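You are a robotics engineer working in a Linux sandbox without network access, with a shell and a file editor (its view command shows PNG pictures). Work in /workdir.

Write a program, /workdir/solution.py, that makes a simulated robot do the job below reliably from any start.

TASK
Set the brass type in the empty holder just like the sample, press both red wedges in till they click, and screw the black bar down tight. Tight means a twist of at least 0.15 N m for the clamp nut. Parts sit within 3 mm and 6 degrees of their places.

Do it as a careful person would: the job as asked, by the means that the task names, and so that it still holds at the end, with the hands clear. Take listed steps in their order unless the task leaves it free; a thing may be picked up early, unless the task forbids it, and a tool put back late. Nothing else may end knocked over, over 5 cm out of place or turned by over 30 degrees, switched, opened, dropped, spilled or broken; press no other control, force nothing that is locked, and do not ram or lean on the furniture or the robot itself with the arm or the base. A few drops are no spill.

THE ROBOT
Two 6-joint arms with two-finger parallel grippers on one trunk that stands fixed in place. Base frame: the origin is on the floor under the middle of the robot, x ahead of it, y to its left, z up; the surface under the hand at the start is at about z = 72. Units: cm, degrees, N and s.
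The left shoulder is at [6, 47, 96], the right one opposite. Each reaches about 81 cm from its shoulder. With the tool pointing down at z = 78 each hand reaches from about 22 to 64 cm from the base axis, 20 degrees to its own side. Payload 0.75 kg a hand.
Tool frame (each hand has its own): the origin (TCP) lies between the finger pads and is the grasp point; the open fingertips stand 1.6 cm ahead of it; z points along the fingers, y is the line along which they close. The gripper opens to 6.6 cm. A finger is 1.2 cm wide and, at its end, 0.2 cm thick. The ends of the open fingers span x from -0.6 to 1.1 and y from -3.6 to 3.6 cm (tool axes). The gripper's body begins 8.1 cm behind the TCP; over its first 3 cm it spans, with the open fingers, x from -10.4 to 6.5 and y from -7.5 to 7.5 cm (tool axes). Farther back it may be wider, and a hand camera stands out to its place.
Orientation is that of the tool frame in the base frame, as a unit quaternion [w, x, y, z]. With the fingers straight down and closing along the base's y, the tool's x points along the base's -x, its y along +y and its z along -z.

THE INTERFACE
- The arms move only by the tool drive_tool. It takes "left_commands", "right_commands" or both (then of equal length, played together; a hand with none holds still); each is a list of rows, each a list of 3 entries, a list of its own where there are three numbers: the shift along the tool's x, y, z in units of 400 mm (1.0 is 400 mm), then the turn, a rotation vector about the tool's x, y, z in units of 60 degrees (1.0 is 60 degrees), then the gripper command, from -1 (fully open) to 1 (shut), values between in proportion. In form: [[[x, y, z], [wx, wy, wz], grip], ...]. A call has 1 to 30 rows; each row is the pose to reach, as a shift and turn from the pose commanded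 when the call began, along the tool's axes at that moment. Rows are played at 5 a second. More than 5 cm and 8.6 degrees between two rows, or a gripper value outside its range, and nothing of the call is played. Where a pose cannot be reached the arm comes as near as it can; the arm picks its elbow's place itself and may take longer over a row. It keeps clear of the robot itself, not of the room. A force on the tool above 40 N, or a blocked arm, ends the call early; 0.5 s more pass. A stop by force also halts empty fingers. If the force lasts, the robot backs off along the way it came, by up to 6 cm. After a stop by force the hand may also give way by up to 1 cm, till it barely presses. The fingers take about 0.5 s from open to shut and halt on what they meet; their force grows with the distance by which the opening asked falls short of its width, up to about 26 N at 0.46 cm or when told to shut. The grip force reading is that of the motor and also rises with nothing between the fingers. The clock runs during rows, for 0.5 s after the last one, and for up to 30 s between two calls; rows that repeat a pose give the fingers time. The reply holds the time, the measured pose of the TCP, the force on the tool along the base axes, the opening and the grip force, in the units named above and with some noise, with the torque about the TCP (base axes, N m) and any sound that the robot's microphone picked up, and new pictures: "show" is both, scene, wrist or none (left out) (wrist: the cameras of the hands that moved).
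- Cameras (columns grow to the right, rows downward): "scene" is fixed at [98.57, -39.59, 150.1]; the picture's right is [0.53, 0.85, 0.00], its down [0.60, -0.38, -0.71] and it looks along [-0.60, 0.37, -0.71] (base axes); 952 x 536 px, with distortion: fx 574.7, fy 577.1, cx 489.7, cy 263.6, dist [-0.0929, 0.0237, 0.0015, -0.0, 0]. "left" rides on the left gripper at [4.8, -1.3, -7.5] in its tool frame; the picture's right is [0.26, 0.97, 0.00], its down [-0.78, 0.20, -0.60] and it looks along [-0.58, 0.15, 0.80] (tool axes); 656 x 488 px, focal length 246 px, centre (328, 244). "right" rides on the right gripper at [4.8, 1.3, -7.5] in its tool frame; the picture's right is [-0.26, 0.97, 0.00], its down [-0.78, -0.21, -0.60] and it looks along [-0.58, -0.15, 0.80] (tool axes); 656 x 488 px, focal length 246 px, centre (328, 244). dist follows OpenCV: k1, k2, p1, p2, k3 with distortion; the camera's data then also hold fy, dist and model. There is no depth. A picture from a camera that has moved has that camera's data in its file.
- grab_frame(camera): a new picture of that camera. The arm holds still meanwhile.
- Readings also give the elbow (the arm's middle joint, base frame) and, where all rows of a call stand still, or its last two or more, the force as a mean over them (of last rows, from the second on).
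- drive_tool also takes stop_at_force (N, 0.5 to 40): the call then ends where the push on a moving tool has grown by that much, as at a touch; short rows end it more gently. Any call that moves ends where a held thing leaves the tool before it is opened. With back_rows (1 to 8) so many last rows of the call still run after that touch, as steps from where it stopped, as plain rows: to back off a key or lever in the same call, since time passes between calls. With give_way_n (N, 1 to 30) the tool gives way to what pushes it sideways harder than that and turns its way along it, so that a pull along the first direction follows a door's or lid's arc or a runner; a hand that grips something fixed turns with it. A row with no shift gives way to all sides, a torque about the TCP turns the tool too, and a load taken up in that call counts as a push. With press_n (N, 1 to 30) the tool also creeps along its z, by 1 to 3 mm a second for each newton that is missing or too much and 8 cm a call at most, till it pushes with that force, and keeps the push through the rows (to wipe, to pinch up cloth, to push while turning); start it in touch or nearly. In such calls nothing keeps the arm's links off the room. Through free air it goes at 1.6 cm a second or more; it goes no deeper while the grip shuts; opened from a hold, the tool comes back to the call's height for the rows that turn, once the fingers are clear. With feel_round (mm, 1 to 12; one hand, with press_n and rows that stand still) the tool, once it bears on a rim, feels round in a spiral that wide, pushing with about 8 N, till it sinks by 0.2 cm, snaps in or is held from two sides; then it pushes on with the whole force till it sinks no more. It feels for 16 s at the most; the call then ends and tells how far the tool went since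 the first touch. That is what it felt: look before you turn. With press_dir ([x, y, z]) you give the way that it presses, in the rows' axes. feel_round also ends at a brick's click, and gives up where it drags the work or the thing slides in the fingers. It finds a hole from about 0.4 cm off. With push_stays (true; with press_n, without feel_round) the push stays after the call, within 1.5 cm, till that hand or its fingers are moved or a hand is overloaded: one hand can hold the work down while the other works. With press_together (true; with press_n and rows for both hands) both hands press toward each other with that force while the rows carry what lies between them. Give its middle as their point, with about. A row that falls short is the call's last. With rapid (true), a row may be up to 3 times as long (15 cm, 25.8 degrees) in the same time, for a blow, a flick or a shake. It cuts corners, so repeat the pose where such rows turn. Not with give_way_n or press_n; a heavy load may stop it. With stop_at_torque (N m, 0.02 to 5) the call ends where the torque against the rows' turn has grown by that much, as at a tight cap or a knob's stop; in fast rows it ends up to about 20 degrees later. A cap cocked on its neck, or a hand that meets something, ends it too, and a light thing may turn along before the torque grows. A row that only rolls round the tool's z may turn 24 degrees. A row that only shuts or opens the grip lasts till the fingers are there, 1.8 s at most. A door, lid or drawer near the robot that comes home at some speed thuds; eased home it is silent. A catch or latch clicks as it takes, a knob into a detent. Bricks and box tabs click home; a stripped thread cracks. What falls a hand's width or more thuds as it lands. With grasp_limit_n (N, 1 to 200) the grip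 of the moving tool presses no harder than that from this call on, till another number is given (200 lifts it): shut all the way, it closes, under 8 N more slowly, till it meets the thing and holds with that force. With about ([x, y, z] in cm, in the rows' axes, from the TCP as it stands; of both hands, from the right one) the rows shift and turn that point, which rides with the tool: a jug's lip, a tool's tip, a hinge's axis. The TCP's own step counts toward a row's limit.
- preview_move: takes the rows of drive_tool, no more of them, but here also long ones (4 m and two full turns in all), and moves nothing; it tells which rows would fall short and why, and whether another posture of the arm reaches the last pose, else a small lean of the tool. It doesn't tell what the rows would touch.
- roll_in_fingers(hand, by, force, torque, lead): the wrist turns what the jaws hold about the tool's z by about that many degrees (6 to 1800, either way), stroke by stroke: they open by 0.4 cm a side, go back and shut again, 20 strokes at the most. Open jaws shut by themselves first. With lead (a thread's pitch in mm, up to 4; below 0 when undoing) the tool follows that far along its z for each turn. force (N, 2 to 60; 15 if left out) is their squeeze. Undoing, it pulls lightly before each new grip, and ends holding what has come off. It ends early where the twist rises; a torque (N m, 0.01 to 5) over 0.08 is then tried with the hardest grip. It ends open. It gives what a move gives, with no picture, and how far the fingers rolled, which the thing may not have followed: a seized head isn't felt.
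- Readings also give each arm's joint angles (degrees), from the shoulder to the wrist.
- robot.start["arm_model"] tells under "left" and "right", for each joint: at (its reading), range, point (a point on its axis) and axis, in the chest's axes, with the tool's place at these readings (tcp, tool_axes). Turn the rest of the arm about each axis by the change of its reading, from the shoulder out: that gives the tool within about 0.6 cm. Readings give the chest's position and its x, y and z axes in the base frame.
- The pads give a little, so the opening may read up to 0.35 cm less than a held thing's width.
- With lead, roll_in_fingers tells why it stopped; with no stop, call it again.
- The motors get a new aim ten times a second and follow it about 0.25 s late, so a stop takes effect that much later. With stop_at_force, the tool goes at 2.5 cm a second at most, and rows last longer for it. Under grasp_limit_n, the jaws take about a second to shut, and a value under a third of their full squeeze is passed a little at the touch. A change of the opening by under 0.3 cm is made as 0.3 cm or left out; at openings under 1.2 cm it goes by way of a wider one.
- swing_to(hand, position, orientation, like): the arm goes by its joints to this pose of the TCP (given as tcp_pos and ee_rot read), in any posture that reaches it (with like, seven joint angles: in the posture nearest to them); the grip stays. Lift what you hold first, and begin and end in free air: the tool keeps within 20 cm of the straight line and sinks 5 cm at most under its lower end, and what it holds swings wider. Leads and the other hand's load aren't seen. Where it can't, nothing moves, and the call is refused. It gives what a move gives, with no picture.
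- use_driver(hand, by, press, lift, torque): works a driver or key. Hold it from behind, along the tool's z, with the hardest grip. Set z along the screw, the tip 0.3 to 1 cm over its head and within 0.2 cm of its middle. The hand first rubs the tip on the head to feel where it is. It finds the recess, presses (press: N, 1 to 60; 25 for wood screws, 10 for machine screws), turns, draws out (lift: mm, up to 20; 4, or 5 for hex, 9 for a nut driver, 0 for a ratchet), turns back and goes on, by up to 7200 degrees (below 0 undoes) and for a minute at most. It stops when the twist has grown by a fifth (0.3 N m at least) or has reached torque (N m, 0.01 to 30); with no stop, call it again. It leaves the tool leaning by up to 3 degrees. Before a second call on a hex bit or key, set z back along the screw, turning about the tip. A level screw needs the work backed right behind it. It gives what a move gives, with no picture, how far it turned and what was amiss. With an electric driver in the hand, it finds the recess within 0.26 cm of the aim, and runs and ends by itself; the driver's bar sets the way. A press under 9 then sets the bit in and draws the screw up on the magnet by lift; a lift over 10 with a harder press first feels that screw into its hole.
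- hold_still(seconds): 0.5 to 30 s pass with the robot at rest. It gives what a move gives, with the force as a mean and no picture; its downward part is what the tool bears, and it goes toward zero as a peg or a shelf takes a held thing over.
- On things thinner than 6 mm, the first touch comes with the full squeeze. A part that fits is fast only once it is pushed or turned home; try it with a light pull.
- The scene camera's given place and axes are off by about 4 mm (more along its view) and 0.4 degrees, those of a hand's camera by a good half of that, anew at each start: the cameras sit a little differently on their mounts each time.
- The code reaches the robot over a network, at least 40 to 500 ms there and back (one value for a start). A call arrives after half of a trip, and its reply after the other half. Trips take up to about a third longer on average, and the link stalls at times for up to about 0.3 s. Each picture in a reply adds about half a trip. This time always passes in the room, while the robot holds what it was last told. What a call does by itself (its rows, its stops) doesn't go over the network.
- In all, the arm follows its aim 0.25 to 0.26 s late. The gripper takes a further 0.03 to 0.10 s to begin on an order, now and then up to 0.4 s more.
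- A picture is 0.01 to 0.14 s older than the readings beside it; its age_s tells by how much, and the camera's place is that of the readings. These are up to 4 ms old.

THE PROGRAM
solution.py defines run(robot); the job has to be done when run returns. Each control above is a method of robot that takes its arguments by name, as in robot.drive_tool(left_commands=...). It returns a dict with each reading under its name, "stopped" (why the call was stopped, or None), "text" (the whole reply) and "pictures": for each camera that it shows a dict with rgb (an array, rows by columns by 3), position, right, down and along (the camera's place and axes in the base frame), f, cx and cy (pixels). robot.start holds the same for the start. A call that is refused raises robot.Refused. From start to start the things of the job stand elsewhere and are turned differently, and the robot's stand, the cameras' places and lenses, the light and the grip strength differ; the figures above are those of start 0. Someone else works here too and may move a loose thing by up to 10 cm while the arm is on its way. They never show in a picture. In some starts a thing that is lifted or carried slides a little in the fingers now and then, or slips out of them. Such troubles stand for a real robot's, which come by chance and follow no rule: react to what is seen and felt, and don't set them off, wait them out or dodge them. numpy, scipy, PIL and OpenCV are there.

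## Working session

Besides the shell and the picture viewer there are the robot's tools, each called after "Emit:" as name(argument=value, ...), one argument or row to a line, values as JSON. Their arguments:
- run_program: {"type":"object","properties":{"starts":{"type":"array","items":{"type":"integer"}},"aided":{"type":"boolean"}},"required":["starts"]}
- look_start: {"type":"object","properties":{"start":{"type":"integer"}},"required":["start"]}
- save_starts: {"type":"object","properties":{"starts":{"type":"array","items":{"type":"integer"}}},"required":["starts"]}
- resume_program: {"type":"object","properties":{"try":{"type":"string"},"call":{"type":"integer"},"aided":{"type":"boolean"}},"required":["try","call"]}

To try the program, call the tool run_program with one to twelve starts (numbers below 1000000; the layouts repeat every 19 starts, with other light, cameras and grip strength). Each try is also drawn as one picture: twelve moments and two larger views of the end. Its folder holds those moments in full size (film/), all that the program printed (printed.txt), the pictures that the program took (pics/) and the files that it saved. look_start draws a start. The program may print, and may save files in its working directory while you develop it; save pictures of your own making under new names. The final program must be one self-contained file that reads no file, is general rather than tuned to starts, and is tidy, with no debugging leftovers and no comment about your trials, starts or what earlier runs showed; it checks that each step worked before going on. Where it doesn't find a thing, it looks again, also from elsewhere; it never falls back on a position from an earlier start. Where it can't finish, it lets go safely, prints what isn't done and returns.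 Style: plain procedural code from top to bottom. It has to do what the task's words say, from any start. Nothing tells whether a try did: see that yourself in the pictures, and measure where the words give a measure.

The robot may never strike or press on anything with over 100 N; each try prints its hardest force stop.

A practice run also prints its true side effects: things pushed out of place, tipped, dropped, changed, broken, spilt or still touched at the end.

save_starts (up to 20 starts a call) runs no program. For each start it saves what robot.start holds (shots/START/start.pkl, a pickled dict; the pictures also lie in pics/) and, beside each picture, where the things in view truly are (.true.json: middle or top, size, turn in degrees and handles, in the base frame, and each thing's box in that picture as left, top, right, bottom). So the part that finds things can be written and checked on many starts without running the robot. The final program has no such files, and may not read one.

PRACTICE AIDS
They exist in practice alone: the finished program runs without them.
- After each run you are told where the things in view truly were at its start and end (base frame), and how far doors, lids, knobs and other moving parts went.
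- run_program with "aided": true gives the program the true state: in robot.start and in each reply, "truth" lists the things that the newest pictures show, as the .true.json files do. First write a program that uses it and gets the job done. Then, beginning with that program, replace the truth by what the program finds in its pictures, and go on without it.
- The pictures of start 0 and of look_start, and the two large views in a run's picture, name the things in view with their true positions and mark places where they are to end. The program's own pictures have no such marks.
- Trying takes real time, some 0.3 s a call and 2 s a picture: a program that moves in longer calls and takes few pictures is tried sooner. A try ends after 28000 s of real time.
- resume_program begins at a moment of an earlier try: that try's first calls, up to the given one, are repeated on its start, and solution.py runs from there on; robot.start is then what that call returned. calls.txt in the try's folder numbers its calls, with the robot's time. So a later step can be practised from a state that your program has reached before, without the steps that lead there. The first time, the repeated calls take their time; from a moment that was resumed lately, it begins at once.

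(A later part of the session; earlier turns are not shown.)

```bash
cd /workdir && cat src/50_parts.py
```

```text
# ---------------------------------------------------------------- the parts

# A part's frame lies in the middle of its underside, as it stands in the holder. A type's x is its width.
WIDTH = {"K": 2.1, "E": 1.8, "P": 1.9, "S": 2., "W": 2.7, "A": 2.3, "R": 2.2, "M": 2.4, "flower": 2.5, "wedge": 1.6}
FOOT_HALF, FOOT_TOP, BODY_HALF, BODY_TOP, GLYPH_TOP = 1.4, .6, 1., 3.1, 3.27
WEDGE_HALF, WEDGE_TOP = 1.05, 2.4
BAR_LENGTH, BAR_HALF, BAR_TOP, BORE = 22.8, 1.35, 1., .36
KNOB_RADIUS, KNOB_FACE, KNOB_TOP = .8, .71, 2.4
NUT_RADIUS, NUT_FACE, NUT_TOP = 1.08, 1.01, 1.3
LETTERS = {  # Outlines of the mirrored letters in tenths of a mm, with the metal on their left.
    "E": "-67 -77 67 -77 67 77 -61 77 -61 51 31 51 31 15 -55 15 -55 -12 31 -12 31 -49 -67 -49",
    "K": "-82 -77 -39 -77 19 -8 41 -24 41 -77 79 -77 79 77 41 77 41 10 -34 77 -77 77 -7 12",
    "M": "-98 -77 -61 -77 -60 35 -16 -77 17 -77 60 35 61 -77 98 -77 98 77 43 77 0 -35 -43 77 -98 77",
    "W": "-66 -77 -25 -77 0 33 26 -77 67 -77 110 77 73 77 47 -40 20 77 -20 77 -47 -40 -73 77 -110 77",
    "A": "-93 -77 -52 -77 -35 -39 35 -39 52 -77 93 -77 25 77 -25 77, 0 48 25 -12 -25 -12",
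    "P": "35 -77 71 -77 71 77 -14 77 -42 72 -60 60 -70 44 -72 20 -60 -5 -44 -17 -24 -23 35 -23,"
         "35 50 35 3 -14 3 -27 9 -33 22 -31 35 -24 45 -10 50",
    "R": "-85 -77 -42 -77 0 -19 46 -19 46 -77 83 -77 83 77 -16 77 -48 72 -67 59 -78 38 -76 18 -62 -3 -40 -14,"
         "46 51 46 8 -16 8 -30 12 -39 22 -39 38 -30 47 -16 51",
    "S": "-58 66 -70 50 -71 40 -38 36 -22 51 9 54 23 50 30 42 30 34 23 26 13 22 -39 12 -59 4 -75 -14 -77 -32 -73 -49 "
         "-54 -67 -24 -77 8 -78 34 -74 59 -62 76 -42 75 -32 42 -28 29 -43 14 -50 -12 -51 -32 -45 -39 -37 -39 -28 "
         "-26 -17 32 -4 57 7 68 24 69 42 63 57 42 72 14 78 -10 79 -34 76"}
GLYPHS = {kind: [np.array(line.split(), float).reshape(-1, 2) / 100 for line in text.split(",")]
          for kind, text in LETTERS.items()}
GLYPHS["flower"] = [circle(*petal, .275, 12)[:, :2] for petal in circle(0, 0, 0, .575, 6)] + [circle(0, 0, 0, .2, 12)[:, :2]]
SOLIDS = {kind: [((-WIDTH[kind] / 2, -FOOT_HALF, 0), (WIDTH[kind] / 2, FOOT_HALF, FOOT_TOP)),
                 ((-WIDTH[kind] / 2, -BODY_HALF, 0), (WIDTH[kind] / 2, BODY_HALF, BODY_TOP))] for kind in GLYPHS}
SOLIDS["wedge"] = [((-WIDTH["wedge"] / 2, -WEDGE_HALF, 0), (WIDTH["wedge"] / 2, WEDGE_HALF, WEDGE_TOP))]
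SOLIDS["nut"] = [((-NUT_RADIUS, -NUT_RADIUS, 0), (NUT_RADIUS, NUT_RADIUS, NUT_TOP))]
SOLIDS["bar"] = [((-BAR_LENGTH / 2, -BAR_HALF, 0), (BAR_LENGTH / 2, BAR_HALF, BAR_TOP)),
                 ((-KNOB_RADIUS, -KNOB_RADIUS, 0), (KNOB_RADIUS, KNOB_RADIUS, KNOB_TOP))]
BRASS, RED, BRIGHTER = (.5, .5, -1, STEP), (1, -.7, -.3, STEP), (.3, .5, .2, STEP)
UPSIDE_DOWN = shift(z=WEDGE_TOP) @ turn(1, 180)
ON_TABLE = np.array([.3, .3, .02, .2, .2, 8])


def part_boxes(kind, pose):
    return [box(pose, *span) for span in SOLIDS[kind]]


def part_corners(kind):
    return np.array([corner for span in SOLIDS[kind] for corner in itertools.product(*zip(*span))])


@functools.cache
def glyph_edges(kind):
    return np.vstack([edge_points(np.c_[line, np.full(len(line), GLYPH_TOP)], BRIGHTER, .12) for line in GLYPHS[kind]])


def part_edges(kind, eye, silhouette=None):
    """The edges of a part that show from an eye in the part's frame."""
    if kind == "holder":
        return holder_edges(eye)
    if kind == "wedge":
        half = [(.63, 0), (.79, .45), (.79, WEDGE_TOP)]
        upright = turn(0, 90)
        return carry_edges(upright, prism_edges(half + [(-x, z) for x, z in half[::-1]], -WEDGE_HALF, WEDGE_HALF,
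                                                carry(inverse(upright), eye), RED, .08))
    if kind == "nut":
        return np.vstack([edge_points(circle(0, 0, NUT_TOP, NUT_FACE, 60), CONTRAST),
                          edge_points(circle(0, 0, NUT_TOP, BORE, 30)[::-1], BRIGHTER)])
    if kind == "bar":
        slab = prism_edges(rectangle(-BAR_LENGTH / 2, BAR_LENGTH / 2, -BAR_HALF, BAR_HALF, 0), 0, BAR_TOP, eye, CONTRAST, .3)
        return np.vstack([slab[~behind(eye, slab[:, :3], part_boxes(kind, np.eye(4))[1:])],
                          edge_points(circle(0, 0, KNOB_TOP, KNOB_FACE, 40), (.8, .8, .4, STEP))]
                         + [edge_points(circle(x, 0, BAR_TOP, BORE)[::-1], BRIGHTER) for x in (-STUD_Y, STUD_Y)])
    half = [(FOOT_HALF, 0), (FOOT_HALF, FOOT_TOP), (BODY_HALF, FOOT_TOP), (BODY_HALF, BODY_TOP)]
    sideways = turn(2, 90) @ turn(0, 90)
    edges = carry_edges(sideways, prism_edges(half + [(-y, z) for y, z in half[::-1]], -WIDTH[kind] / 2, WIDTH[kind] / 2,
                                              carry(inverse(sideways), eye), silhouette or BRASS))
    edges = edges[~behind(eye, edges[:, :3], part_boxes(kind, np.eye(4)))]
    if eye[2] - GLYPH_TOP > .3 * size(eye[:2]):
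        edges = np.vstack([edges[edges[:, 2] < BODY_TOP - .01], glyph_edges(kind)])
    return edges


def fit_part(views, kind, pose, spread=ON_TABLE, about=None, others=(), reaches=(4, 2.5, 2), silhouette=None):
    """Moves a part's pose onto the edges in the views, within spreads along the axes of a frame.

    Gives the pose, the share of its visible edges that were found, and how far off they lie.
    """
    about = frame(pose[:3, 3]) if about is None else about
    local, step = inverse(about) @ pose, np.zeros(6)
    for reach in reaches:
        sights, shown = [], 0
        for view in views:
            eye = view.pose[:3, 3]
            edges = part_edges(kind, carry(inverse(pose), eye), silhouette)
            points = carry(pose, edges[:, :3])
            edges = edges[in_sight(view, project(view, points)) & ~behind(eye, points, others, .05)]
            if len(edges):
                found, normal, strength = find_edges(view, pose, edges, reach)
                sights.append((view, edges[strength > 9, :3], found[strength > 9], normal[strength > 9]))
                shown += len(edges)
        if shown < 20:
            return pose, 0., 1.

        def misses(change):
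            moved = about @ nudged(np.eye(4), (step + change) * spread) @ local
            return np.concatenate([((project(view, carry(moved, points)) - found) * normal).sum(1)
                                   for view, points, found, normal in sights])

        for tolerance in (reach / 2, reach / 4, reach / 4):
            miss, slope = slopes(misses, 6)
            weight = .5 / (1 + (miss / tolerance)**2)
            step = step - np.linalg.solve(slope.T @ (slope * weight[:, None]) + np.eye(6), slope.T @ (weight * miss) + step)
        pose = about @ nudged(np.eye(4), step * spread) @ local
    return pose, (abs(miss) < 1).sum() / shown, float((miss**2).clip(0, 1).sum() / (len(miss) + 1e-6))


@functools.cache
def face_drawing(kind):
    drawing = np.zeros((161, 161), np.uint8)
    lines = GLYPHS.get(kind) or [circle(0, 0, 0, radius)[:, :2] for radius in (NUT_FACE, BORE)]
    cv2.fillPoly(drawing, [((line * 50 + 80) * 16).astype(np.int32) for line in lines], 255, cv2.LINE_AA, 4)
    return cv2.GaussianBlur(drawing.astype(np.float32), (0, 0), 3)


def standardized(values):
    values = values - values.mean(-1, keepdims=True)
    return values / (size(values)[..., None] + 1e-6)


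def face_match(view, kind, pose):
    """How well the top of a type or nut shows its pattern; 0 where it is out of sight."""
    if kind == "nut":
        points = grid(-1, 1, -1, 1, NUT_TOP, .07)
        points = points[size(points[..., :2]) < 1]
    else:
        points = grid(.1 - WIDTH[kind] / 2, WIDTH[kind] / 2 - .1, -.9, .9, GLYPH_TOP, .06).reshape(-1, 3)
    pixels = project(view, carry(pose, points))
    shows = in_sight(view, pixels)
    if shows.mean() < .75:
        return 0.
    seen, drawn = sample(view.image, pixels[None, shows])[0], sample(face_drawing(kind), points[None, shows, :2] * 50 + 80)[0]
    return float(standardized(seen @ BRIGHTER[:3]) @ standardized(drawn))


def spot_faces(view, kinds, level, zone, others=()):
    """Finds upright types or nuts that stand at a level, by the patterns on their tops."""
    top = NUT_TOP if kinds == ["nut"] else GLYPH_TOP
    places = grid(*zone, level + top, 1 / 7)
    pixels, eye = project(view, places), view.pose[:3, 3]
    picture = sample(view.image, pixels) @ np.float32(BRIGHTER[:3])
    shows = in_sight(view, pixels) & (size(places - eye) < min(36, 2 * (eye[2] - level - top)))
    contrast = cv2.blur(picture**2, (11, 11)) - cv2.blur(picture, (11, 11))**2
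    rows, columns = np.nonzero((cv2.erode(shows.astype(np.uint8), np.ones((13, 13))) > 0)[7:-7, 7:-7] & (contrast > 150)[7:-7, 7:-7])
    patch = grid(-1, 1, -1, 1, 0, 1 / 7)
    disc = size(patch) < 1.03
    choices = list(itertools.product(kinds, range(0, 360 if top == GLYPH_TOP else 1, 10)))
    patterns = np.array([sample(face_drawing(kind), carry(turn(2, -yaw), patch)[..., :2] * 50 + 80)[disc] for kind, yaw in choices])
    patches = np.lib.stride_tricks.sliding_window_view(picture, (15, 15))[rows, columns][:, disc]
    scores = standardized(patches) @ standardized(patterns).T
    places, best, finds = places[rows + 7, columns + 7] - (0, 0, top), scores.max(1), []
    while len(best) and best.max() > .6:
        place = places[best.argmax()]
        near = np.flatnonzero(size(places - place) < .45)
        best[size(places - place) < .5] = 0
        if behind(eye, place[None] + (0, 0, top), others)[0]:
            continue
        ranks, trials = scores[near].max(0), []
        while len(trials) < 4 and ranks.max() > scores[near].max() - .2:
            kind, yaw = choices[ranks.argmax()]
            pose = frame(places[near[scores[near, ranks.argmax()].argmax()]]) @ turn(2, yaw)
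            pose, share, _ = fit_part([view], kind, pose, others=others, reaches=(2.5, 2))
            trials.append(Record(kind=kind, pose=pose, share=share, match=face_match(view, kind, pose)))
            ranks[[kind == other and abs((angle - yaw + 180) % 360 - 180) < 45 for other, angle in choices]] = -1
        find = max(trials, key=lambda trial: trial.match)
        if find.match > .72 and find.share > (.75 if find.kind == "nut" else .3 if find.match > .85 else .55):
            finds.append(find)
            best[size(places - place) < 1.4] = 0
    return finds


def resting_poses(kind):
    """The ways a part can lie on the table, each with its middle over the origin."""
    if kind == "wedge":
        tips = [np.eye(4), turn(1, 90), turn(0, 90)]
    else:
        lean = 90 + np.degrees(np.arctan2(FOOT_HALF - BODY_HALF, BODY_TOP - FOOT_TOP))
        tips = [turn(1, 90), turn(0, lean), turn(0, 180)]
    corners = [carry(tip, part_corners(kind)) for tip in tips]
    return [shift(*-(c.max(0) + c.min(0))[:2] / 2, -c[:, 2].min()) @ tip for tip, c in zip(tips, corners)]


def draw_boxes(picture, view, boxes, corner=(0, 0)):
    signs = np.array(list(itertools.product((-1, 1), repeat=3)))
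    for pose, half in boxes:
        points = carry(pose, signs * half)
        if carry(inverse(view.pose), points)[:, 2].min() > 1:
            hull = cv2.convexHull((16 * (project(view, points) - corner)).astype(np.int32))
            cv2.fillConvexPoly(picture, hull, 1, shift=4)
    return picture


def spot_blocks(view, kind, zone, others=()):
    """Finds wedges, or types that have toppled, by the outlines of their colour."""
    red, green, blue = cv2.split(cv2.GaussianBlur(view.image, (0, 0), .8))
    if kind == "wedge":
        tint = np.minimum(red - 1.5 * green - 5, blue + 25 - .8 * green).clip(0, 12) / 12
    else:
        tint = np.minimum(np.minimum(red + 12, green) - 1.15 * blue, 2.2 * green - red).clip(0, 12) / 12
    tint *= 1 - cv2.dilate(draw_boxes(view.hidden.copy(), view, others), np.ones((3, 3)))
    places, eye = grid(*zone, 1., .25), view.pose[:3, 3]
    pixels = project(view, places)
    cover = cv2.GaussianBlur(sample(tint, pixels) * (size(places - eye) < min(36, 2 * eye[2])), (0, 0), 3)
    finds = []
    while cover.max() > .62:
        place = places[np.unravel_index(cover.argmax(), cover.shape)] * (1, 1, 0)
        cover[size(places[..., :2] - place[:2]) < 2.2] = 0
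        middle = project(view, place + (0, 0, 1))
        half = int(2.8 * view.focal[0] / carry(inverse(view.pose), place)[2])
        slack, corner = half // 3, middle.round() - half
        window = cv2.getRectSubPix(tint, (2 * (half + slack) + 1,) * 2, tuple(corner + half))
        trials = []
        for rest in resting_poses(kind):
            best = (0, None)
            for yaw in range(0, 180 if kind == "wedge" else 360, 10):
                pose = frame(place) @ turn(2, yaw) @ rest
                score = likeness(window, draw_boxes(np.zeros((2 * half + 1,) * 2, np.uint8), view, part_boxes(kind, pose), corner))
                if score.max() > best[0]:
                    offset = np.array(np.unravel_index(score.argmax(), score.shape))[::-1] - slack
                    rays = np.c_[([middle, middle + offset] - view.centre) / view.focal, [1, 1]]
                    best = (score.max(), frame(np.diff(on_plane(view.pose, rays, 1.), axis=0)[0]) @ pose)
            if best[0] > .6:
                pose, share, _ = fit_part([view], kind, best[1], others=others, reaches=(3, 2, 2))
                trials.append(Record(kind=kind, pose=pose, share=share, match=share * best[0]))
        find = max(trials, key=lambda trial: trial.match, default=None)
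        if find and find.share > .65:
            finds.append(find)
    return finds


def which_way_up(view, pose, others=()):
    """Points along a wedge toward its plain end, the longer the clearer the bevel shows."""
    fits = [fit_part([view], "wedge", pose @ flip, ON_TABLE * [1, 1, 3, 2, 2, 1], others=others, reaches=(2.5, 2))
            for flip in (np.eye(4), UPSIDE_DOWN)]
    return pose[:3, 2] * np.clip(fits[1][2] - fits[0][2], -.2, .2) * (max(fits[0][1], fits[1][1]) > .8)


def spot_bar(view, zone, others=()):
    """Finds the bar, a dark grey strip on the blue table."""
    places = grid(zone[0] - 13, zone[1] + 13, zone[2] - 13, zone[3] + 13, BAR_TOP, 1 / 3)
    pixels = project(view, places)
    red, green, blue = cv2.split(sample(view.image, pixels))
    shows = in_sight(view, pixels) & ~behind(view.pose[:3, 3], places.reshape(-1, 3), others).reshape(red.shape)
    grey = np.exp(-(np.log((blue + 15) / (red + 15)) / .14)**2) * (red < 170)
    grey = np.float32(np.where(shows & (size(places - view.pose[:3, 3]) < 2.5 * view.pose[2, 3]), grey - .4, 0))
    scores, yaws = [], range(0, 180, 2)
    for yaw in yaws:
        x, y, _ = np.moveaxis(abs(carry(turn(2, -yaw), grid(-13, 13, -13, 13, 0, 1 / 3))), -1, 0)
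        inside, around = (x < BAR_LENGTH / 2) & (y < BAR_HALF), (x < BAR_LENGTH / 2 + 1.4) & (y < BAR_HALF + 1.4)
        pattern = inside / inside.sum() - (around & ~inside) / (around & ~inside).sum()
        scores.append(cv2.matchTemplate(grey, np.float32(pattern), cv2.TM_CCORR))
    scores, places = np.array(scores), places[39:-39, 39:-39] * (1, 1, 0)
    for _ in range(3):
        k, i, j = np.unravel_index(scores.argmax(), scores.shape)
        pose, share, _ = fit_part([view], "bar", frame(places[i, j]) @ turn(2, yaws[k]), ON_TABLE * [3, 3, 1, 1, 1, 1],
                                      others=others, reaches=(8, 4, 2.5, 2) if view.hand else (3, 2))
        if share > .8 and scores.max() > .3:
            return [Record(kind="bar", pose=pose, share=share, match=share * scores.max())]
        scores[:, size(places - places[i, j]) < 4] = 0
    return []
```

```bash
cd /workdir && cat src/60_moves.py
```

```text
# ---------------------------------------------------------------- moving about and looking

# Loose parts are sought in ZONE. The rest of the bench, behind the work and to its sides, is kept clear of.
ZONE = (-18, 14, -48, 54)
BENCH = [box(np.eye(4), (10.5, -38, 0), (60, -14, 3.2)), box(np.eye(4), (11, -14, 0), (60, 26, 2.6)),
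         box(np.eye(4), (8.5, -70, 0), (60, -39, 36)), box(np.eye(4), (18, 33, 0), (60, 70, 60)),
         box(np.eye(4), (26, -70, 0), (60, 70, 60))]
TIP = np.array([.22, 0, 1.75])
PALM = np.vstack([grid(-4, 6.5, -7.5, 7.5, -8.1, 1.5).reshape(-1, 3)[::3], rectangle(-4, 6.5, -7.5, 7.5, -8.1),
                  grid(-10.5, -10.5, -3, 3, -9.5, 1)[0], grid(-11.5, -11.5, -3, 3, -11.6, 1)[0],
                  grid(-7.5, -7.5, -3, 3, -8.8, 1.5)[0], rectangle(-4, 4, -4, 4, -20)])
PARKED = np.array([10, -30, 110, 0, 90, 0.])
TRAVEL_HEIGHT = 6.


def hand_points(opening):
    """Points all over the gripper, in the tool's frame."""
    points = [PALM]
    for side in (-1, 1):
        rings = finger_corners(opening, side)
        rings = np.concatenate([np.linspace(rings[0], rings[1], 8), rings[2:]])
        points += [rings.reshape(-1, 3), ((rings[:, ::2] + rings[:, 1::2]) / 2).reshape(-1, 3)]
    return np.vstack(points)


def all_boxes(parts):
    return [solid for part in parts for solid in part_boxes(part.kind, part.pose)]


def obstacles(without=None):
    return all_boxes(part for part in state.parts if part is not without and not part.hand) + holder_boxes() + state.sample_boxes


def clearance(poses, points, boxes, enough=1.):
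    """For each pose, how far the points that ride on it stay from the table, the bench and the boxes."""
    spots = np.float32(points @ np.swapaxes(poses[:, :3, :3], 1, 2) + poses[:, None, :3, 3])
    least = spots[..., 2].min(1).clip(None, enough)
    low = spots[..., 2] < 5 + enough
    for solids, chosen in ((boxes + BENCH[:2], low), (BENCH[2:], spots[..., 0] > 8 - enough)):
        owners, (x, y, z) = np.nonzero(chosen)[0], spots[chosen].T.copy()
        for pose, half in solids:
            span = abs(pose[:3, :3]) @ half + enough
            near = np.flatnonzero((abs(y - pose[1, 3]) < span[1]) & (abs(x - pose[0, 3]) < span[0]))
            beyond = abs((np.c_[x[near], y[near], z[near]] - pose[:3, 3]) @ pose[:3, :3]) - half
            np.minimum.at(least, owners[near], size(beyond.clip(0)) + beyond.max(1).clip(None, 0))
    return least


def tool_now(hand):
    return tool_pose(hand, state.joints[hand])


def held_by(hand):
    return next((part for part in state.parts if part.hand == hand), None)


def riding_points(hand):
    part = held_by(hand)
    points = hand_points(state.opening[hand])
    return np.vstack([points, carry(inverse(part.grasp), part_corners(part.kind))]) if part else points


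def move(hand, tools, speed=8., forces=(), **options):
    """Moves the tool straight through true poses, pushing at each with a force (N) if given."""
    corners, line, pushes = [tool_now(hand)] + list(tools), [], []
    forces = np.vstack([np.zeros(3), *forces, np.zeros((len(tools) - len(forces), 3))])
    for i in range(len(tools)):
        step = gap(corners[i], corners[i + 1])
        count = int(max(size(step[:3]), size(step[3:]) / 6)) + 1
        line += list(nudged(corners[i], np.arange(1, count + 1)[:, None] / count * step))
        pushes += list(np.linspace(forces[i], forces[i + 1], count + 1)[1:])
    joints = joints_for(hand, np.array(line))
    if joint_room(joints[-1]) < -2:
        raise Trouble("a pose is out of reach")
    path = [q + COMPLIANCE * np.degrees(push @ jacobian(q, TIP)[:3]) / 100
            for q, push in zip(joints, pushes) if joint_room(q) >= -2]
    return follow(hand, path, speed, **options)


def ease(hand):
    """Takes the push off a hand and leaves it where it is."""
    play(hand, [state.joints[hand] - SAG * weight_torques(hand, state.joints[hand])])


def settle(hand, tool, within=(.2, .2, .2), point=TIP, tries=4):
    """Moves on toward a pose till a point of the tool is near enough to its place, along the tool's axes."""
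    for attempt in range(tries + 1):
        miss = carry(inverse(tool) @ tool_now(hand), point) - point
        if (abs(miss) < within).all() or attempt == tries:
            return size(miss)
        move(hand, [tool])


def set_jaws(hand, opening, rows=3):
    state.asked[hand] = float(np.clip(opening, 0, FULL_OPENING))
    play(hand, [state.aim[hand]] * rows)


def rise(hand, speed=8.):
    """Lifts the hand and what it holds straight up, above everything on the table."""
    tool = tool_now(hand)
    height = TRAVEL_HEIGHT - carry(tool, riding_points(hand))[:, 2].min()
    if height > .7:
        joints = joints_for(hand, shift(z=np.linspace(0, height, 6)[1:]) @ tool)
        for i in np.flatnonzero(joint_room(joints) < 0):
            joints[i] = (joints[i - 1] if i else state.joints[hand]) - [0, height / 5, 0, 0, 0, 0]
        follow(hand, joints, speed)


def travel(hand, goal):
    """Takes a hand through free air to joint readings; the other hand gets out of the way first."""
    other = HANDS[hand == "left"]
    if goal is not PARKED and abs(state.joints[other] - PARKED).max() > 8:
        travel(other, PARKED)
    rise(hand)
    path, points = np.linspace(state.joints[hand], goal, 17), riding_points(hand)
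    for _ in range(60):
        tools = tool_pose(hand, path[1:-1])
        low = (points @ tools[:, 2, :3].T + tools[:, 2, 3]).min(0) < TRAVEL_HEIGHT + np.minimum(
            2, .08 * abs(goal - path[0]).max()) * np.sin(np.arange(1, 16) * np.pi / 16) - .5
        tight = low | (clearance(tools, points, [], 2.) < 2)
        if not tight.any():
            break
        path[1:-1, 1] -= np.convolve(tight, [.3, .7, .3], "same").clip(0, 1) * .7
    if not follow(hand, path[1:], 22., rest=2):
        raise Trouble("the arm was stopped on its way: " + str(state.reply["stopped"]))


def sight_holder(view, near):
    """Moves a view's pose so that it is exact near a point of the holder, if enough of that shows."""
    others = all_boxes(state.parts)
    pose, share, _ = fit_part([view], "holder", np.eye(4), np.array([.25, .25, .2, .4, .4, .4]), frame(near), others, (12, 7, 4, 2))
    say('holder', share, gap(frame(near), pose @ frame(near)))  # DEV
    if share > .8:
        view.pose = exact = inverse(pose) @ view.pose
        if sight_camera(view, ((3, 2),), others):
            calibrate()
        view.pose = exact


def look(points, weights, distance, hands=HANDS):
    """Takes the picture that shows most of the weighted points. Gives it, and how well it shows each."""
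    best, count, random = (0, None), 1500, state.random
    for hand in hands:
        mount = state.model.arms[hand].mount
        tools = (turn(2, random.uniform(-180, 180, count)) @ turn(1, 180 - random.uniform(0, 45, count))
                 @ turn(2, random.uniform(-180, 180, count)))
        rays = np.c_[random.uniform(-.4, .4, count), random.uniform(-.65, -.45, count), np.ones(count)]
        aimed = carry(mount, rays / size(rays)[:, None] * distance)
        targets = points[random.choice(len(points), count, p=weights / weights.sum())]
        tools[:, :3, 3] = targets - (tools[:, :3, :3] @ aimed[..., None])[..., 0]
        joints, riding = joints_for(hand, tools), riding_points(hand)
        usable = (joint_room(joints) > 4) & ((riding @ tools[:, 2, :3].T + tools[:, 2, 3]).min(0) > TRAVEL_HEIGHT - .5)
        usable[usable] = clearance(tools[usable], riding, [], 2.5) > 2.4
        cameras, joints = tools[usable] @ mount, joints[usable]
        rays = points - cameras[:, None, :3, 3]
        x, y, z = np.moveaxis(rays @ cameras[:, :3, :3], -1, 0)
        shown = (abs(x) < 1.15 * z) & (y > -.88 * z) & (y < -.3 * z)
        shown = shown * np.clip((-rays[..., 2] / size(rays) - .55) / .3, 0, 1) * np.clip(3.6 - 2.3 * size(rays) / distance, 0, 1)
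        effort = abs(joints - state.joints[hand]).max(1, initial=0) + 60 * (abs(state.joints[hand] - PARKED).max() < 8)
        scores = shown @ weights / (1 + effort / 500)
        if scores.max(initial=0) > best[0]:
            best = (scores.max(), hand, joints[scores.argmax()], shown[scores.argmax()])
    if not best[0]:
        raise Trouble("no camera can be brought to see the place")
    travel(*best[1:3])
    view = snap(best[1])
    if sight_camera(view, ((8, 0), (3, 3), (3, 2)), all_boxes(state.parts) + state.sample_boxes):
        calibrate()
    return view, best[3]


# ---------------------------------------------------------------- knowing where the parts are

def middle(part):
    return carry(part.pose, (0, 0, SOLIDS[part.kind][-1][1][2] / 2))


def in_full_sight(view, part):
    points = carry(part.pose, np.r_[part_corners(part.kind), [(0, 0, 1)]])
    eye, top = view.pose[:3, 3], points[:, 2] > points[:, 2].mean()
    return (in_sight(view, project(view, points), 12).all() and size(points[-1] - eye) < min(27, 1.5 * eye[2])
            and not behind(eye, points[top], obstacles(part)).any())


def take_stock(view, zone=ZONE):
    """Brings the list of loose parts up to date with a view."""
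    fixed = holder_boxes() + state.sample_boxes + [
        solid for part in state.parts if part.placed or part.hand for solid in part_boxes(part.kind, part.pose)]
    finds = spot_faces(view, list(GLYPHS), 0, zone, fixed) + spot_faces(view, ["nut"], 0, zone, fixed)
    finds += spot_blocks(view, "wedge", zone, fixed) + spot_bar(view, ZONE, fixed)
    loose = [part for part in state.parts if not (part.placed or part.hand)]
    for find in finds:
        find.worth = find.match / size(middle(find) - view.pose[:3, 3])
        same = [part for part in loose if size(middle(part) - middle(find)) < 1.4 or part.kind == find.kind == "bar"]
        part = same[0] if same else Record(**vars(find), hand=None, placed=False, up=np.zeros(3))
        if not same:
            state.parts.append(part)
        elif find.worth > part.worth or size(middle(part) - middle(find)) > .5:
            vars(part).update(vars(find))
        if part.kind == "wedge":
            part.up = part.pose[:3, 2] * (part.pose[:3, 2] @ (part.up + which_way_up(view, find.pose, fixed)))
            part.pose = part.pose @ UPSIDE_DOWN if part.pose[:3, 2] @ part.up < 0 else part.pose
    for part in loose:
        if all(size(middle(part) - middle(find)) > 1.4 for find in finds) and in_full_sight(view, part):
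            if fit_part([view], part.kind, part.pose, others=obstacles(part))[1] < .6:
                state.parts = [other for other in state.parts if other is not part]


def survey(enough, near=None):
    """Looks over the table, first near a place if one is given, till enough() holds."""
    points = grid(ZONE[0] + 3, ZONE[1] - 4, ZONE[2] + 5, ZONE[3] - 6, 2., 2.5).reshape(-1, 3)
    weights = np.ones(len(points)) if near is None else .02 + np.exp(-(size(points - near) / 10)**2)
    for _ in range(24):
        if enough():
            return True
        view, shown = look(points, weights, 23)
        weights *= 1 - .9 * shown
        take_stock(view)
    return enough()
```

```bash
cd /workdir && cat src/70_grasp.py
```

```text
# ---------------------------------------------------------------- taking and putting down

DENSITY = {"wedge": .001, "nut": .006, "bar": .006}
PLAY = 1.3


def weight_of(kind):
    return sum(np.prod(np.subtract(high, low)) for low, high in SOLIDS[kind]) * DENSITY.get(kind, .007)


@functools.cache
def grasps(kind):
    """Ways to hold a part: tool poses in its frame, the widths between the jaws and what each costs."""
    if kind in ("nut", "bar"):
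        width, height = (2 * NUT_RADIUS, .65) if kind == "nut" else (2 * KNOB_RADIUS, 1.6)
        jaws = [(turn(2, yaw), width) for yaw in range(0, 180, 15)]
        spots, tilts = [(0, 0, height + z) for z in (0, .15)], np.arange(-45, 46, 7.5)
    elif kind == "wedge":
        jaws = [(np.eye(4), 2 * WEDGE_HALF), (turn(2, 90), WIDTH[kind]), (turn(0, 90), WEDGE_TOP)]
        spots, tilts = [(x, 0, 1.3 + z) for x, z in ((0, 0), (-.25, 0), (.25, 0), (0, -.3), (0, .3))], np.arange(0, 360, 7.5)
    else:
        slant = np.degrees(np.arctan2(WIDTH[kind], 2 * BODY_HALF))
        jaws = [(np.eye(4), 2 * BODY_HALF), (turn(2, 90), WIDTH[kind])]
        jaws += [(turn(2, side * slant), size((WIDTH[kind], 2 * BODY_HALF))) for side in (-1, 1)]
        spots = [(x, 0, 1.6 + z) for x, z in ((0, 0), (0, .5), (-.35, .25), (.35, .25), (-.45, .7), (.45, .7))]
        tilts = np.arange(0, 360, 7.5)
    ways = [(frame(spot) @ axes @ turn(1, 180 + tilt) @ turn(2, flip) @ frame(-TIP), width, size(np.subtract(spot, spots[0])))
            for (axes, width), spot, tilt, flip in itertools.product(jaws, spots, tilts, (0, 180))]
    tools, widths, costs = map(np.array, zip(*ways))
    if kind in GLYPHS:
        corners, tips = abs(tools[:, :2, 1]).max(1) < .95, (tools @ frame(TIP))[:, :3, 3]
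        past = (tips[:, :2] * tools[:, :2, 2]).sum(1)
        kept = ~corners | ((tools[:, 2, 2] < -.55) & (past > -.01) & (past < .3))
        tools, widths, costs = tools[kept], widths[kept], (costs + 2.5 * corners)[kept]
    return Record(tool=tools, width=widths, cost=costs)


def rough_grasps(part, count=9000):
    """Askew and shallow grasps, which serve only to get a part out of a tight place."""
    ways, uniform = grasps(part.kind), state.random.uniform
    chosen = state.random.choice(np.flatnonzero((part.pose @ ways.tool)[:, 2, 2] < -.6), count)
    tips = part.pose @ ways.tool[chosen] @ frame(TIP)
    top = carry(part.pose, part_corners(part.kind))[:, 2].max()
    level = abs(tips[:, 2, 1]) < .3
    lift, lean, yaw = uniform(0, 1, count) * (top - .35 - tips[:, 2, 3]), uniform(-20, 20, count), uniform(-15, 15, count)
    askew = nudged(tips, np.c_[np.zeros((count, 2)), lift, tips[:, :3, 0] * lean[:, None] + np.outer(yaw, (0, 0, 1))])
    return Record(tool=(inverse(part.pose) @ askew @ frame(-TIP))[level], width=ways.width[chosen][level],
                  cost=(ways.cost[chosen] + lift + (lean / 20)**2 + (yaw / 15)**2)[level])


def pose_costs(hand, tools, openings, boxes, least=.12):
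    """What it costs a hand to work at each tool pose; infinite where it cannot."""
    shape, tools = tools.shape[:-2], tools.reshape(-1, 4, 4)
    openings, costs = np.broadcast_to(openings, shape).ravel(), np.full(len(tools), np.inf)
    chosen = np.flatnonzero(tools[:, 2, 2] < -.6)
    joints, raised = joints_for(hand, tools[chosen]), joints_for(hand, shift(z=5.) @ tools[chosen])
    room = np.minimum(joint_room(joints), joint_room(raised) + 2)
    good = (room > 3) & (abs(joints - raised).max(1) < 40)
    chosen, joints, room = chosen[good], joints[good], room[good]
    costs[chosen] = 6 / room + 2 * (1 + tools[chosen, 2, 2]) + (35 - joints[:, 2]).clip(0) / 20 + (25 - joints[:, 4]).clip(0) / 20
    for opening in np.unique(openings[chosen]):
        some = chosen[openings[chosen] == opening]
        space = clearance(tools[some], hand_points(opening), boxes, .8)
        costs[some] += np.where(space > least, 6 * (.8 - space)**2, np.inf)
    return costs.reshape(shape)


def cheapest(costs, count):
    order = np.argsort(costs)[:count]
    return order[np.isfinite(costs[order])]


def free_spots(part, count):
    """Places on bare table, well away from other things and within reach of both arms if possible."""
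    spots = grid(-13, 5, -16, 40, 0, 1).reshape(-1, 3)
    bare = cv2.blur(table_texture(state.scene)[1], (5 * MAP_SCALE,) * 2)
    bare = sample(bare, (spots[None, :, 1::-1] - MAP[0, 0, 1::-1]) * MAP_SCALE)[0]
    space = np.full(len(spots), 6.)
    for pose, half in obstacles(part):
        space = np.minimum(space, size((abs((spots + (0, 0, 1) - pose[:3, 3]) @ pose[:3, :3]) - half).clip(0)))
    reach = np.max([size(spots[:, :2] - state.model.arms[hand].shoulder[:2, 3]) for hand in HANDS], 0)
    scores = np.where((space > 3) & (bare > .5), space + 3 * bare - reach / 4 + 100, 0)
    chosen = []
    while len(chosen) < count and scores.max() > 0:
        chosen.append(spots[scores.argmax()])
        scores[size(spots - chosen[-1]) < 5] = 0
    return chosen


def taking_costs(part, ways, play=PLAY, boxes=None, least=.12):
    boxes = obstacles(part) if boxes is None else boxes
    return np.array([ways.cost + pose_costs(hand, part.pose @ ways.tool, ways.width + play, boxes, least) for hand in HANDS])


def plan_grasp(part, goal_costs, direct=True):
    """Chooses a hand and a grasp. Where none serves the goal too, it also gives a pose to put the part down in."""
    ways, boxes, play = grasps(part.kind), obstacles(part), PLAY
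    take, finish = taking_costs(part, ways), np.array([goal_costs(hand, ways.tool, ways.width) for hand in HANDS])
    h, way = np.unravel_index((take + finish).argmin(), take.shape)
    best = Record(cost=(take + finish)[h, way] if direct else np.inf, hand=HANDS[h], grasp=ways.tool[way],
                  width=ways.width[way], play=play, stop=None)
    if best.cost < 9:
        return best
    rests = [np.eye(4)] + (resting_poses(part.kind)[:2 + (part.kind == "wedge")] if part.pose[2, 2] < .7 else [])
    stops = np.array([frame(spot) @ turn(2, yaw) @ rest for spot in free_spots(part, 4)
                      for yaw in range(0, 360, 15) for rest in rests]).reshape(-1, 4, 4)

    def at_stops(hand, options, some):
        return pose_costs(hand, stops[:, None] @ options.tool[some], options.width[some] + PLAY, boxes) + options.cost[some]

    onward = np.full(len(stops), np.inf)
    for hand, last in zip(HANDS, finish):
        some = cheapest(last + ways.cost + 3 * (ways.cost > .45), 40)
        onward = np.minimum(onward, (at_stops(hand, ways, some) + last[some]).min(1, initial=np.inf))
    if len(rests) > 1:
        between = np.hstack([at_stops(hand, ways, np.flatnonzero(ways.cost == 0)) for hand in HANDS])
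        for _ in range(2):
            onward = np.minimum(onward, 3 + (between + (between + onward[:, None]).min(0, initial=np.inf)).min(1))
    for rough in (False, True):
        if rough:
            ways, play = rough_grasps(part), .9
            take = taking_costs(part, ways, play, least=-.05) + 4
        for hand, first in zip(HANDS, take):
            some = cheapest(first, 30) if rough else np.union1d(cheapest(first, 30), cheapest(first + 99 * (ways.cost > 0), 60))
            costs = at_stops(hand, ways, some) + first[some] + onward[:, None] + 3
            if costs.min(initial=np.inf) < best.cost:
                stop, way = np.unravel_index(costs.argmin(), costs.shape)
                best = Record(cost=costs.min(), hand=hand, grasp=ways.tool[some[way]], width=ways.width[some[way]],
                              play=play, stop=stops[stop])
        if take.min() < 3.5 and np.isfinite(best.cost):
            break
    return best


def hover(hand, tool):
    """Brings the hand over a pose, at the height for travel."""
    height = max(TRAVEL_HEIGHT - carry(tool, riding_points(hand))[:, 2].min(), .5)
    joints = joints_for(hand, shift(z=height) @ tool)
    if joint_room(joints) < -1:
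        raise Trouble("a pose is out of reach")
    travel(hand, joints)


def fit_in_hand(view, kind, tool, grasp):
    """The best of several fits round the grasp that is expected: a score, and the part's pose."""
    view = Record(**{**vars(view), "hidden": cv2.erode(view.hidden, np.ones((13, 13)))})
    tip, best = tool @ frame(TIP), (-1, None)
    spread = np.array([.15, .1, .1, .5, 2, 1] if kind == "bar" else [.2, .12, .2, 1.5, 3, 1.5])
    swings = (-5, 5) if kind == "bar" else (-14, 14)
    slides = [(x, z, 0) for x, z in ((0, 0), (-.2, 0), (.2, 0), (0, .4), (-.45, 0), (.45, 0), (0, -.4), (-.4, .6), (.4, .6), (0, 1))]
    for tried, (x, z, swing) in enumerate(slides + [(x, z, swing) for swing in swings for x, z, _ in slides[::2]]):
        start = tip @ shift(x, 0, z) @ turn(1, swing) @ frame(-TIP) @ inverse(grasp)
        pose, share, misfit = fit_part([view], kind, start, spread, tip, reaches=(5, 3, 2))
        slid = gap(tip, pose @ grasp @ frame(TIP))
        best = max(best, (share * (1 - misfit) - .06 * size(slid[:3]) - .003 * size(slid[3:]), pose), key=lambda fit: fit[0])
        if tried >= 2 and best[0] > .7:
            break
    return best


def see_in_hand(part, over_holder=False):
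    """Finds out how a part now sits between the fingers. Over the holder, the grasp takes up the arm's error too."""
    hand = part.hand
    view = snap(hand)
    score, part.pose = fit_in_hand(view, part.kind, tool_now(hand), part.grasp)
    say('in hand', part.kind, score, state.opening[hand], gap(frame(TIP), inverse(tool_now(hand)) @ part.pose @ part.grasp @ frame(TIP)))  # DEV
    if score < .25 or state.opening[hand] < part.width - .6:
        raise Trouble("the " + part.kind + " is not in the hand as it should be")
    if over_holder:
        seen = inverse(view.pose) @ part.pose
        sight_holder(view, part.pose[:3, 3])
        part.pose = view.pose @ seen
    part.grasp = inverse(part.pose) @ tool_now(hand)


def sight_costs(hand, tools):
    """What it costs that the hand's camera looks at the fingertips aslant and not from straight above."""
    ray = tools[..., :3, :3] @ (TIP - MOUNT[hand][:3, 3])
    return 15 * (1 + ray[..., 2] / size(ray))


def take(part, plan):
    """Picks a part up, after a last look from just above. Tells whether it still lay where it was."""
    hand = plan.hand
    state.asked[hand] = FULL_OPENING
    hover(hand, part.pose @ plan.grasp)
    view, before = snap(hand), part.pose
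    pose, share, _ = fit_part([view], part.kind, part.pose, ON_TABLE * [1, 1, 4, 2, 2, part.kind != "nut"],
                              others=obstacles(part), reaches=(8, 5, 3, 2))
    if share < .55:
        take_stock(view)
        return False
    part.pose, tool = pose, pose @ plan.grasp
    state.asked[hand] = plan.width + plan.play
    move(hand, [shift(z=tool_now(hand)[2, 3] - tool[2, 3] - .3) @ tool, tool])
    settle(hand, tool, (.2, .3, .2))
    set_jaws(hand, 0, 4)
    if abs(state.opening[hand] - plan.width + .15) > .4:
        set_jaws(hand, plan.width + plan.play)
        raise Trouble("the fingers missed the " + part.kind)
    grasp = inverse(part.pose) @ tool_now(hand)
    part.grasp, part.hand, part.width = nudged(plan.grasp, np.r_[grasp[:3, 3] - plan.grasp[:3, 3], 0, 0, 0]), hand, plan.width
    part.grasp = part.grasp @ shift(y=-(inverse(plan.grasp) @ part.grasp)[1, 3])
    state.load[hand] = weight_of(part.kind)
    rise(hand)
    return True


def let_go(part, play=PLAY):
    hand = part.hand
    part.pose = tool_now(hand) @ inverse(part.grasp)
    part.hand, state.load[hand] = None, 0.
    set_jaws(hand, part.width + play)


def put_down(part, pose):
    hand = part.hand
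    hover(hand, pose @ part.grasp)
    see_in_hand(part)
    move(hand, [shift(z=.8) @ pose @ part.grasp, shift(z=-.25) @ pose @ part.grasp], 6.)
    let_go(part)
    part.pose, part.up = shift(*part.pose[:2, 3] - pose[:2, 3]) @ pose, pose[:3, 2]
    rise(hand)


def fetch(kind, goal_costs):
    """Gets a loose part of a kind into a hand, held in a way that suits its goal."""
    def loose():
        return [part for part in state.parts if part.kind == kind and not part.placed]

    looks = 0
    for _ in range(16):
        if not survey(loose):
            raise Trouble("no loose " + kind + " is to be seen")
        unclear = [part for part in loose() if kind == "wedge" and size(part.up) < .3]
        if unclear and looks < 8:
            take_stock(look(middle(unclear[0])[None], np.ones(1), 16)[0])
            looks += 1
            continue
        plan, part = min(((plan_grasp(part, goal_costs), part) for part in loose()), key=lambda pair: pair[0].cost)
        if not np.isfinite(plan.cost):
            raise Trouble("no hand can get at the " + kind)
        say('plan', kind, plan.hand, float(plan.cost), gap(np.eye(4), part.pose), 'tilt', np.degrees(np.arccos(-(part.pose @ plan.grasp)[2, 2])), plan.stop is not None and gap(np.eye(4), plan.stop))  # DEV
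        if not take(part, plan):
            survey(loose, middle(part))
        elif plan.stop is None:
            return part
        else:
            put_down(part, plan.stop)
    raise Trouble("the " + kind + " could not be picked up")


FINGER_TURNS = np.array([turn(2, azimuth) @ turn(1, 180 - tilt) @ turn(2, roll) for azimuth in range(0, 360, 15)
                         for tilt in np.arange(0, 53, 7.5) for roll in range(0, 360, 45)])


def choose_finger(part, tools, costs_for):
    """The hand and the pose, out of many, that serve best to push a part with the shut fingertips."""
    costs = np.array([costs_for(hand) + (abs(state.joints[hand] - PARKED).max() < 8) * .3
                      + abs(np.nan_to_num(joints_for(hand, tools)) - state.joints[hand]).max(1) / 600 for hand in HANDS])
    if not np.isfinite(costs.min()):
        raise Trouble("no finger can get at the " + part.kind)
    hand, way = np.unravel_index(costs.argmin(), costs.shape)
    say('finger', HANDS[hand], float(costs.min()), 'tilt', np.degrees(np.arccos(-tools[way, 2, 2])), joints_for(HANDS[hand], tools[way]))  # DEV
    return HANDS[hand], tools[way]


def poke_pose(part, point):
    """A hand, and a pose in which its shut fingertips bear on a point of a part from above."""
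    tools = FINGER_TURNS.copy()
    tips = np.vstack([finger_corners(0, side)[0] for side in (-1, 1)]) @ np.swapaxes(tools[:, :3, :3], 1, 2)
    bearing = np.exp(-tips[..., 2:] / .15)
    tools[:, :3, 3] = point - np.c_[((tips * bearing).sum(1) / bearing.sum(1))[:, :2], tips[..., 2].min(1)]
    return choose_finger(part, tools, lambda hand: pose_costs(hand, tools, 0., obstacles(part), 0.)
                         + (np.nan_to_num(joints_for(hand, tools)[:, 1]) - 61).clip(0))


def shove_pose(part, azimuth, length):
    """A hand, and a pose in which its shut fingertips bear low on a part's side, to push it a length along."""
    course = frame(part.pose[:3, 3]) @ turn(2, azimuth)
    low, high = (bound(carry(inverse(course) @ part.pose, part_corners(part.kind)[-8:]), 0) for bound in (np.min, np.max))
    tools = (shift(z=np.arange(.5, 1.5, .3))[:, None] @ FINGER_TURNS @ frame(-TIP)).reshape(-1, 4, 4)
    points = np.vstack([np.linspace(*finger_corners(0, side)[:2], 24).reshape(-1, 3) for side in (-1, 1)])
    x, y, z = np.moveaxis(points @ np.swapaxes(tools[:, :3, :3], 1, 2) + tools[:, None, :3, 3], -1, 0)
    x = np.where((abs(y) < high[1] + .1) & (z < high[2] + .15), x, -9)
    bearing = np.exp((x - x.max(1, keepdims=True)) / .06)
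    side, height = ((values * bearing).sum(1) / bearing.sum(1) for values in (y, z))
    tools = course @ shift(low[0] - x.max(1), -side.clip(-.5, .5)) @ tools
    tools, height = tools[height < 1.6], height[height < 1.6]
    before, after = (course @ shift(step) @ inverse(course) @ tools for step in (-.4, length + .2))
    return choose_finger(part, tools, lambda hand: 4 * (height - .6).clip(0) + (
        pose_costs(hand, before, 0., obstacles(part), .05) + pose_costs(hand, after, 0., obstacles(part), .05)) / 2)


def shove(part, azimuth, length, force=1.):
    """Pushes a part that stands in the holder a length along."""
    hand, tool = shove_pose(part, azimuth, length)
    way = turn(2, azimuth)[:3, 0]
    start = frame(-.4 * way) @ tool
    state.asked[hand] = 0.
    hover(hand, start)
    view = snap(hand)
    sight_holder(view, part.pose[:3, 3])
    error = tool_now(hand) @ state.model.arms[hand].mount @ inverse(view.pose)
    move(hand, [error @ shift(z=2.) @ start, error @ start], 6.)
    move(hand, [error @ frame(length * way) @ tool] * 2, 2.5, [.7 * way, force * way], rest=2)
    say('shoved', gap(error @ frame(length * way) @ tool @ frame(TIP), tool_now(hand) @ frame(TIP))[:3])  # DEV
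    move(hand, [error @ frame((length - .5).clip(-.4) * way) @ shift(z=.2) @ tool])
    part.pose = frame(length * way) @ part.pose
    rise(hand)
    return hand
```

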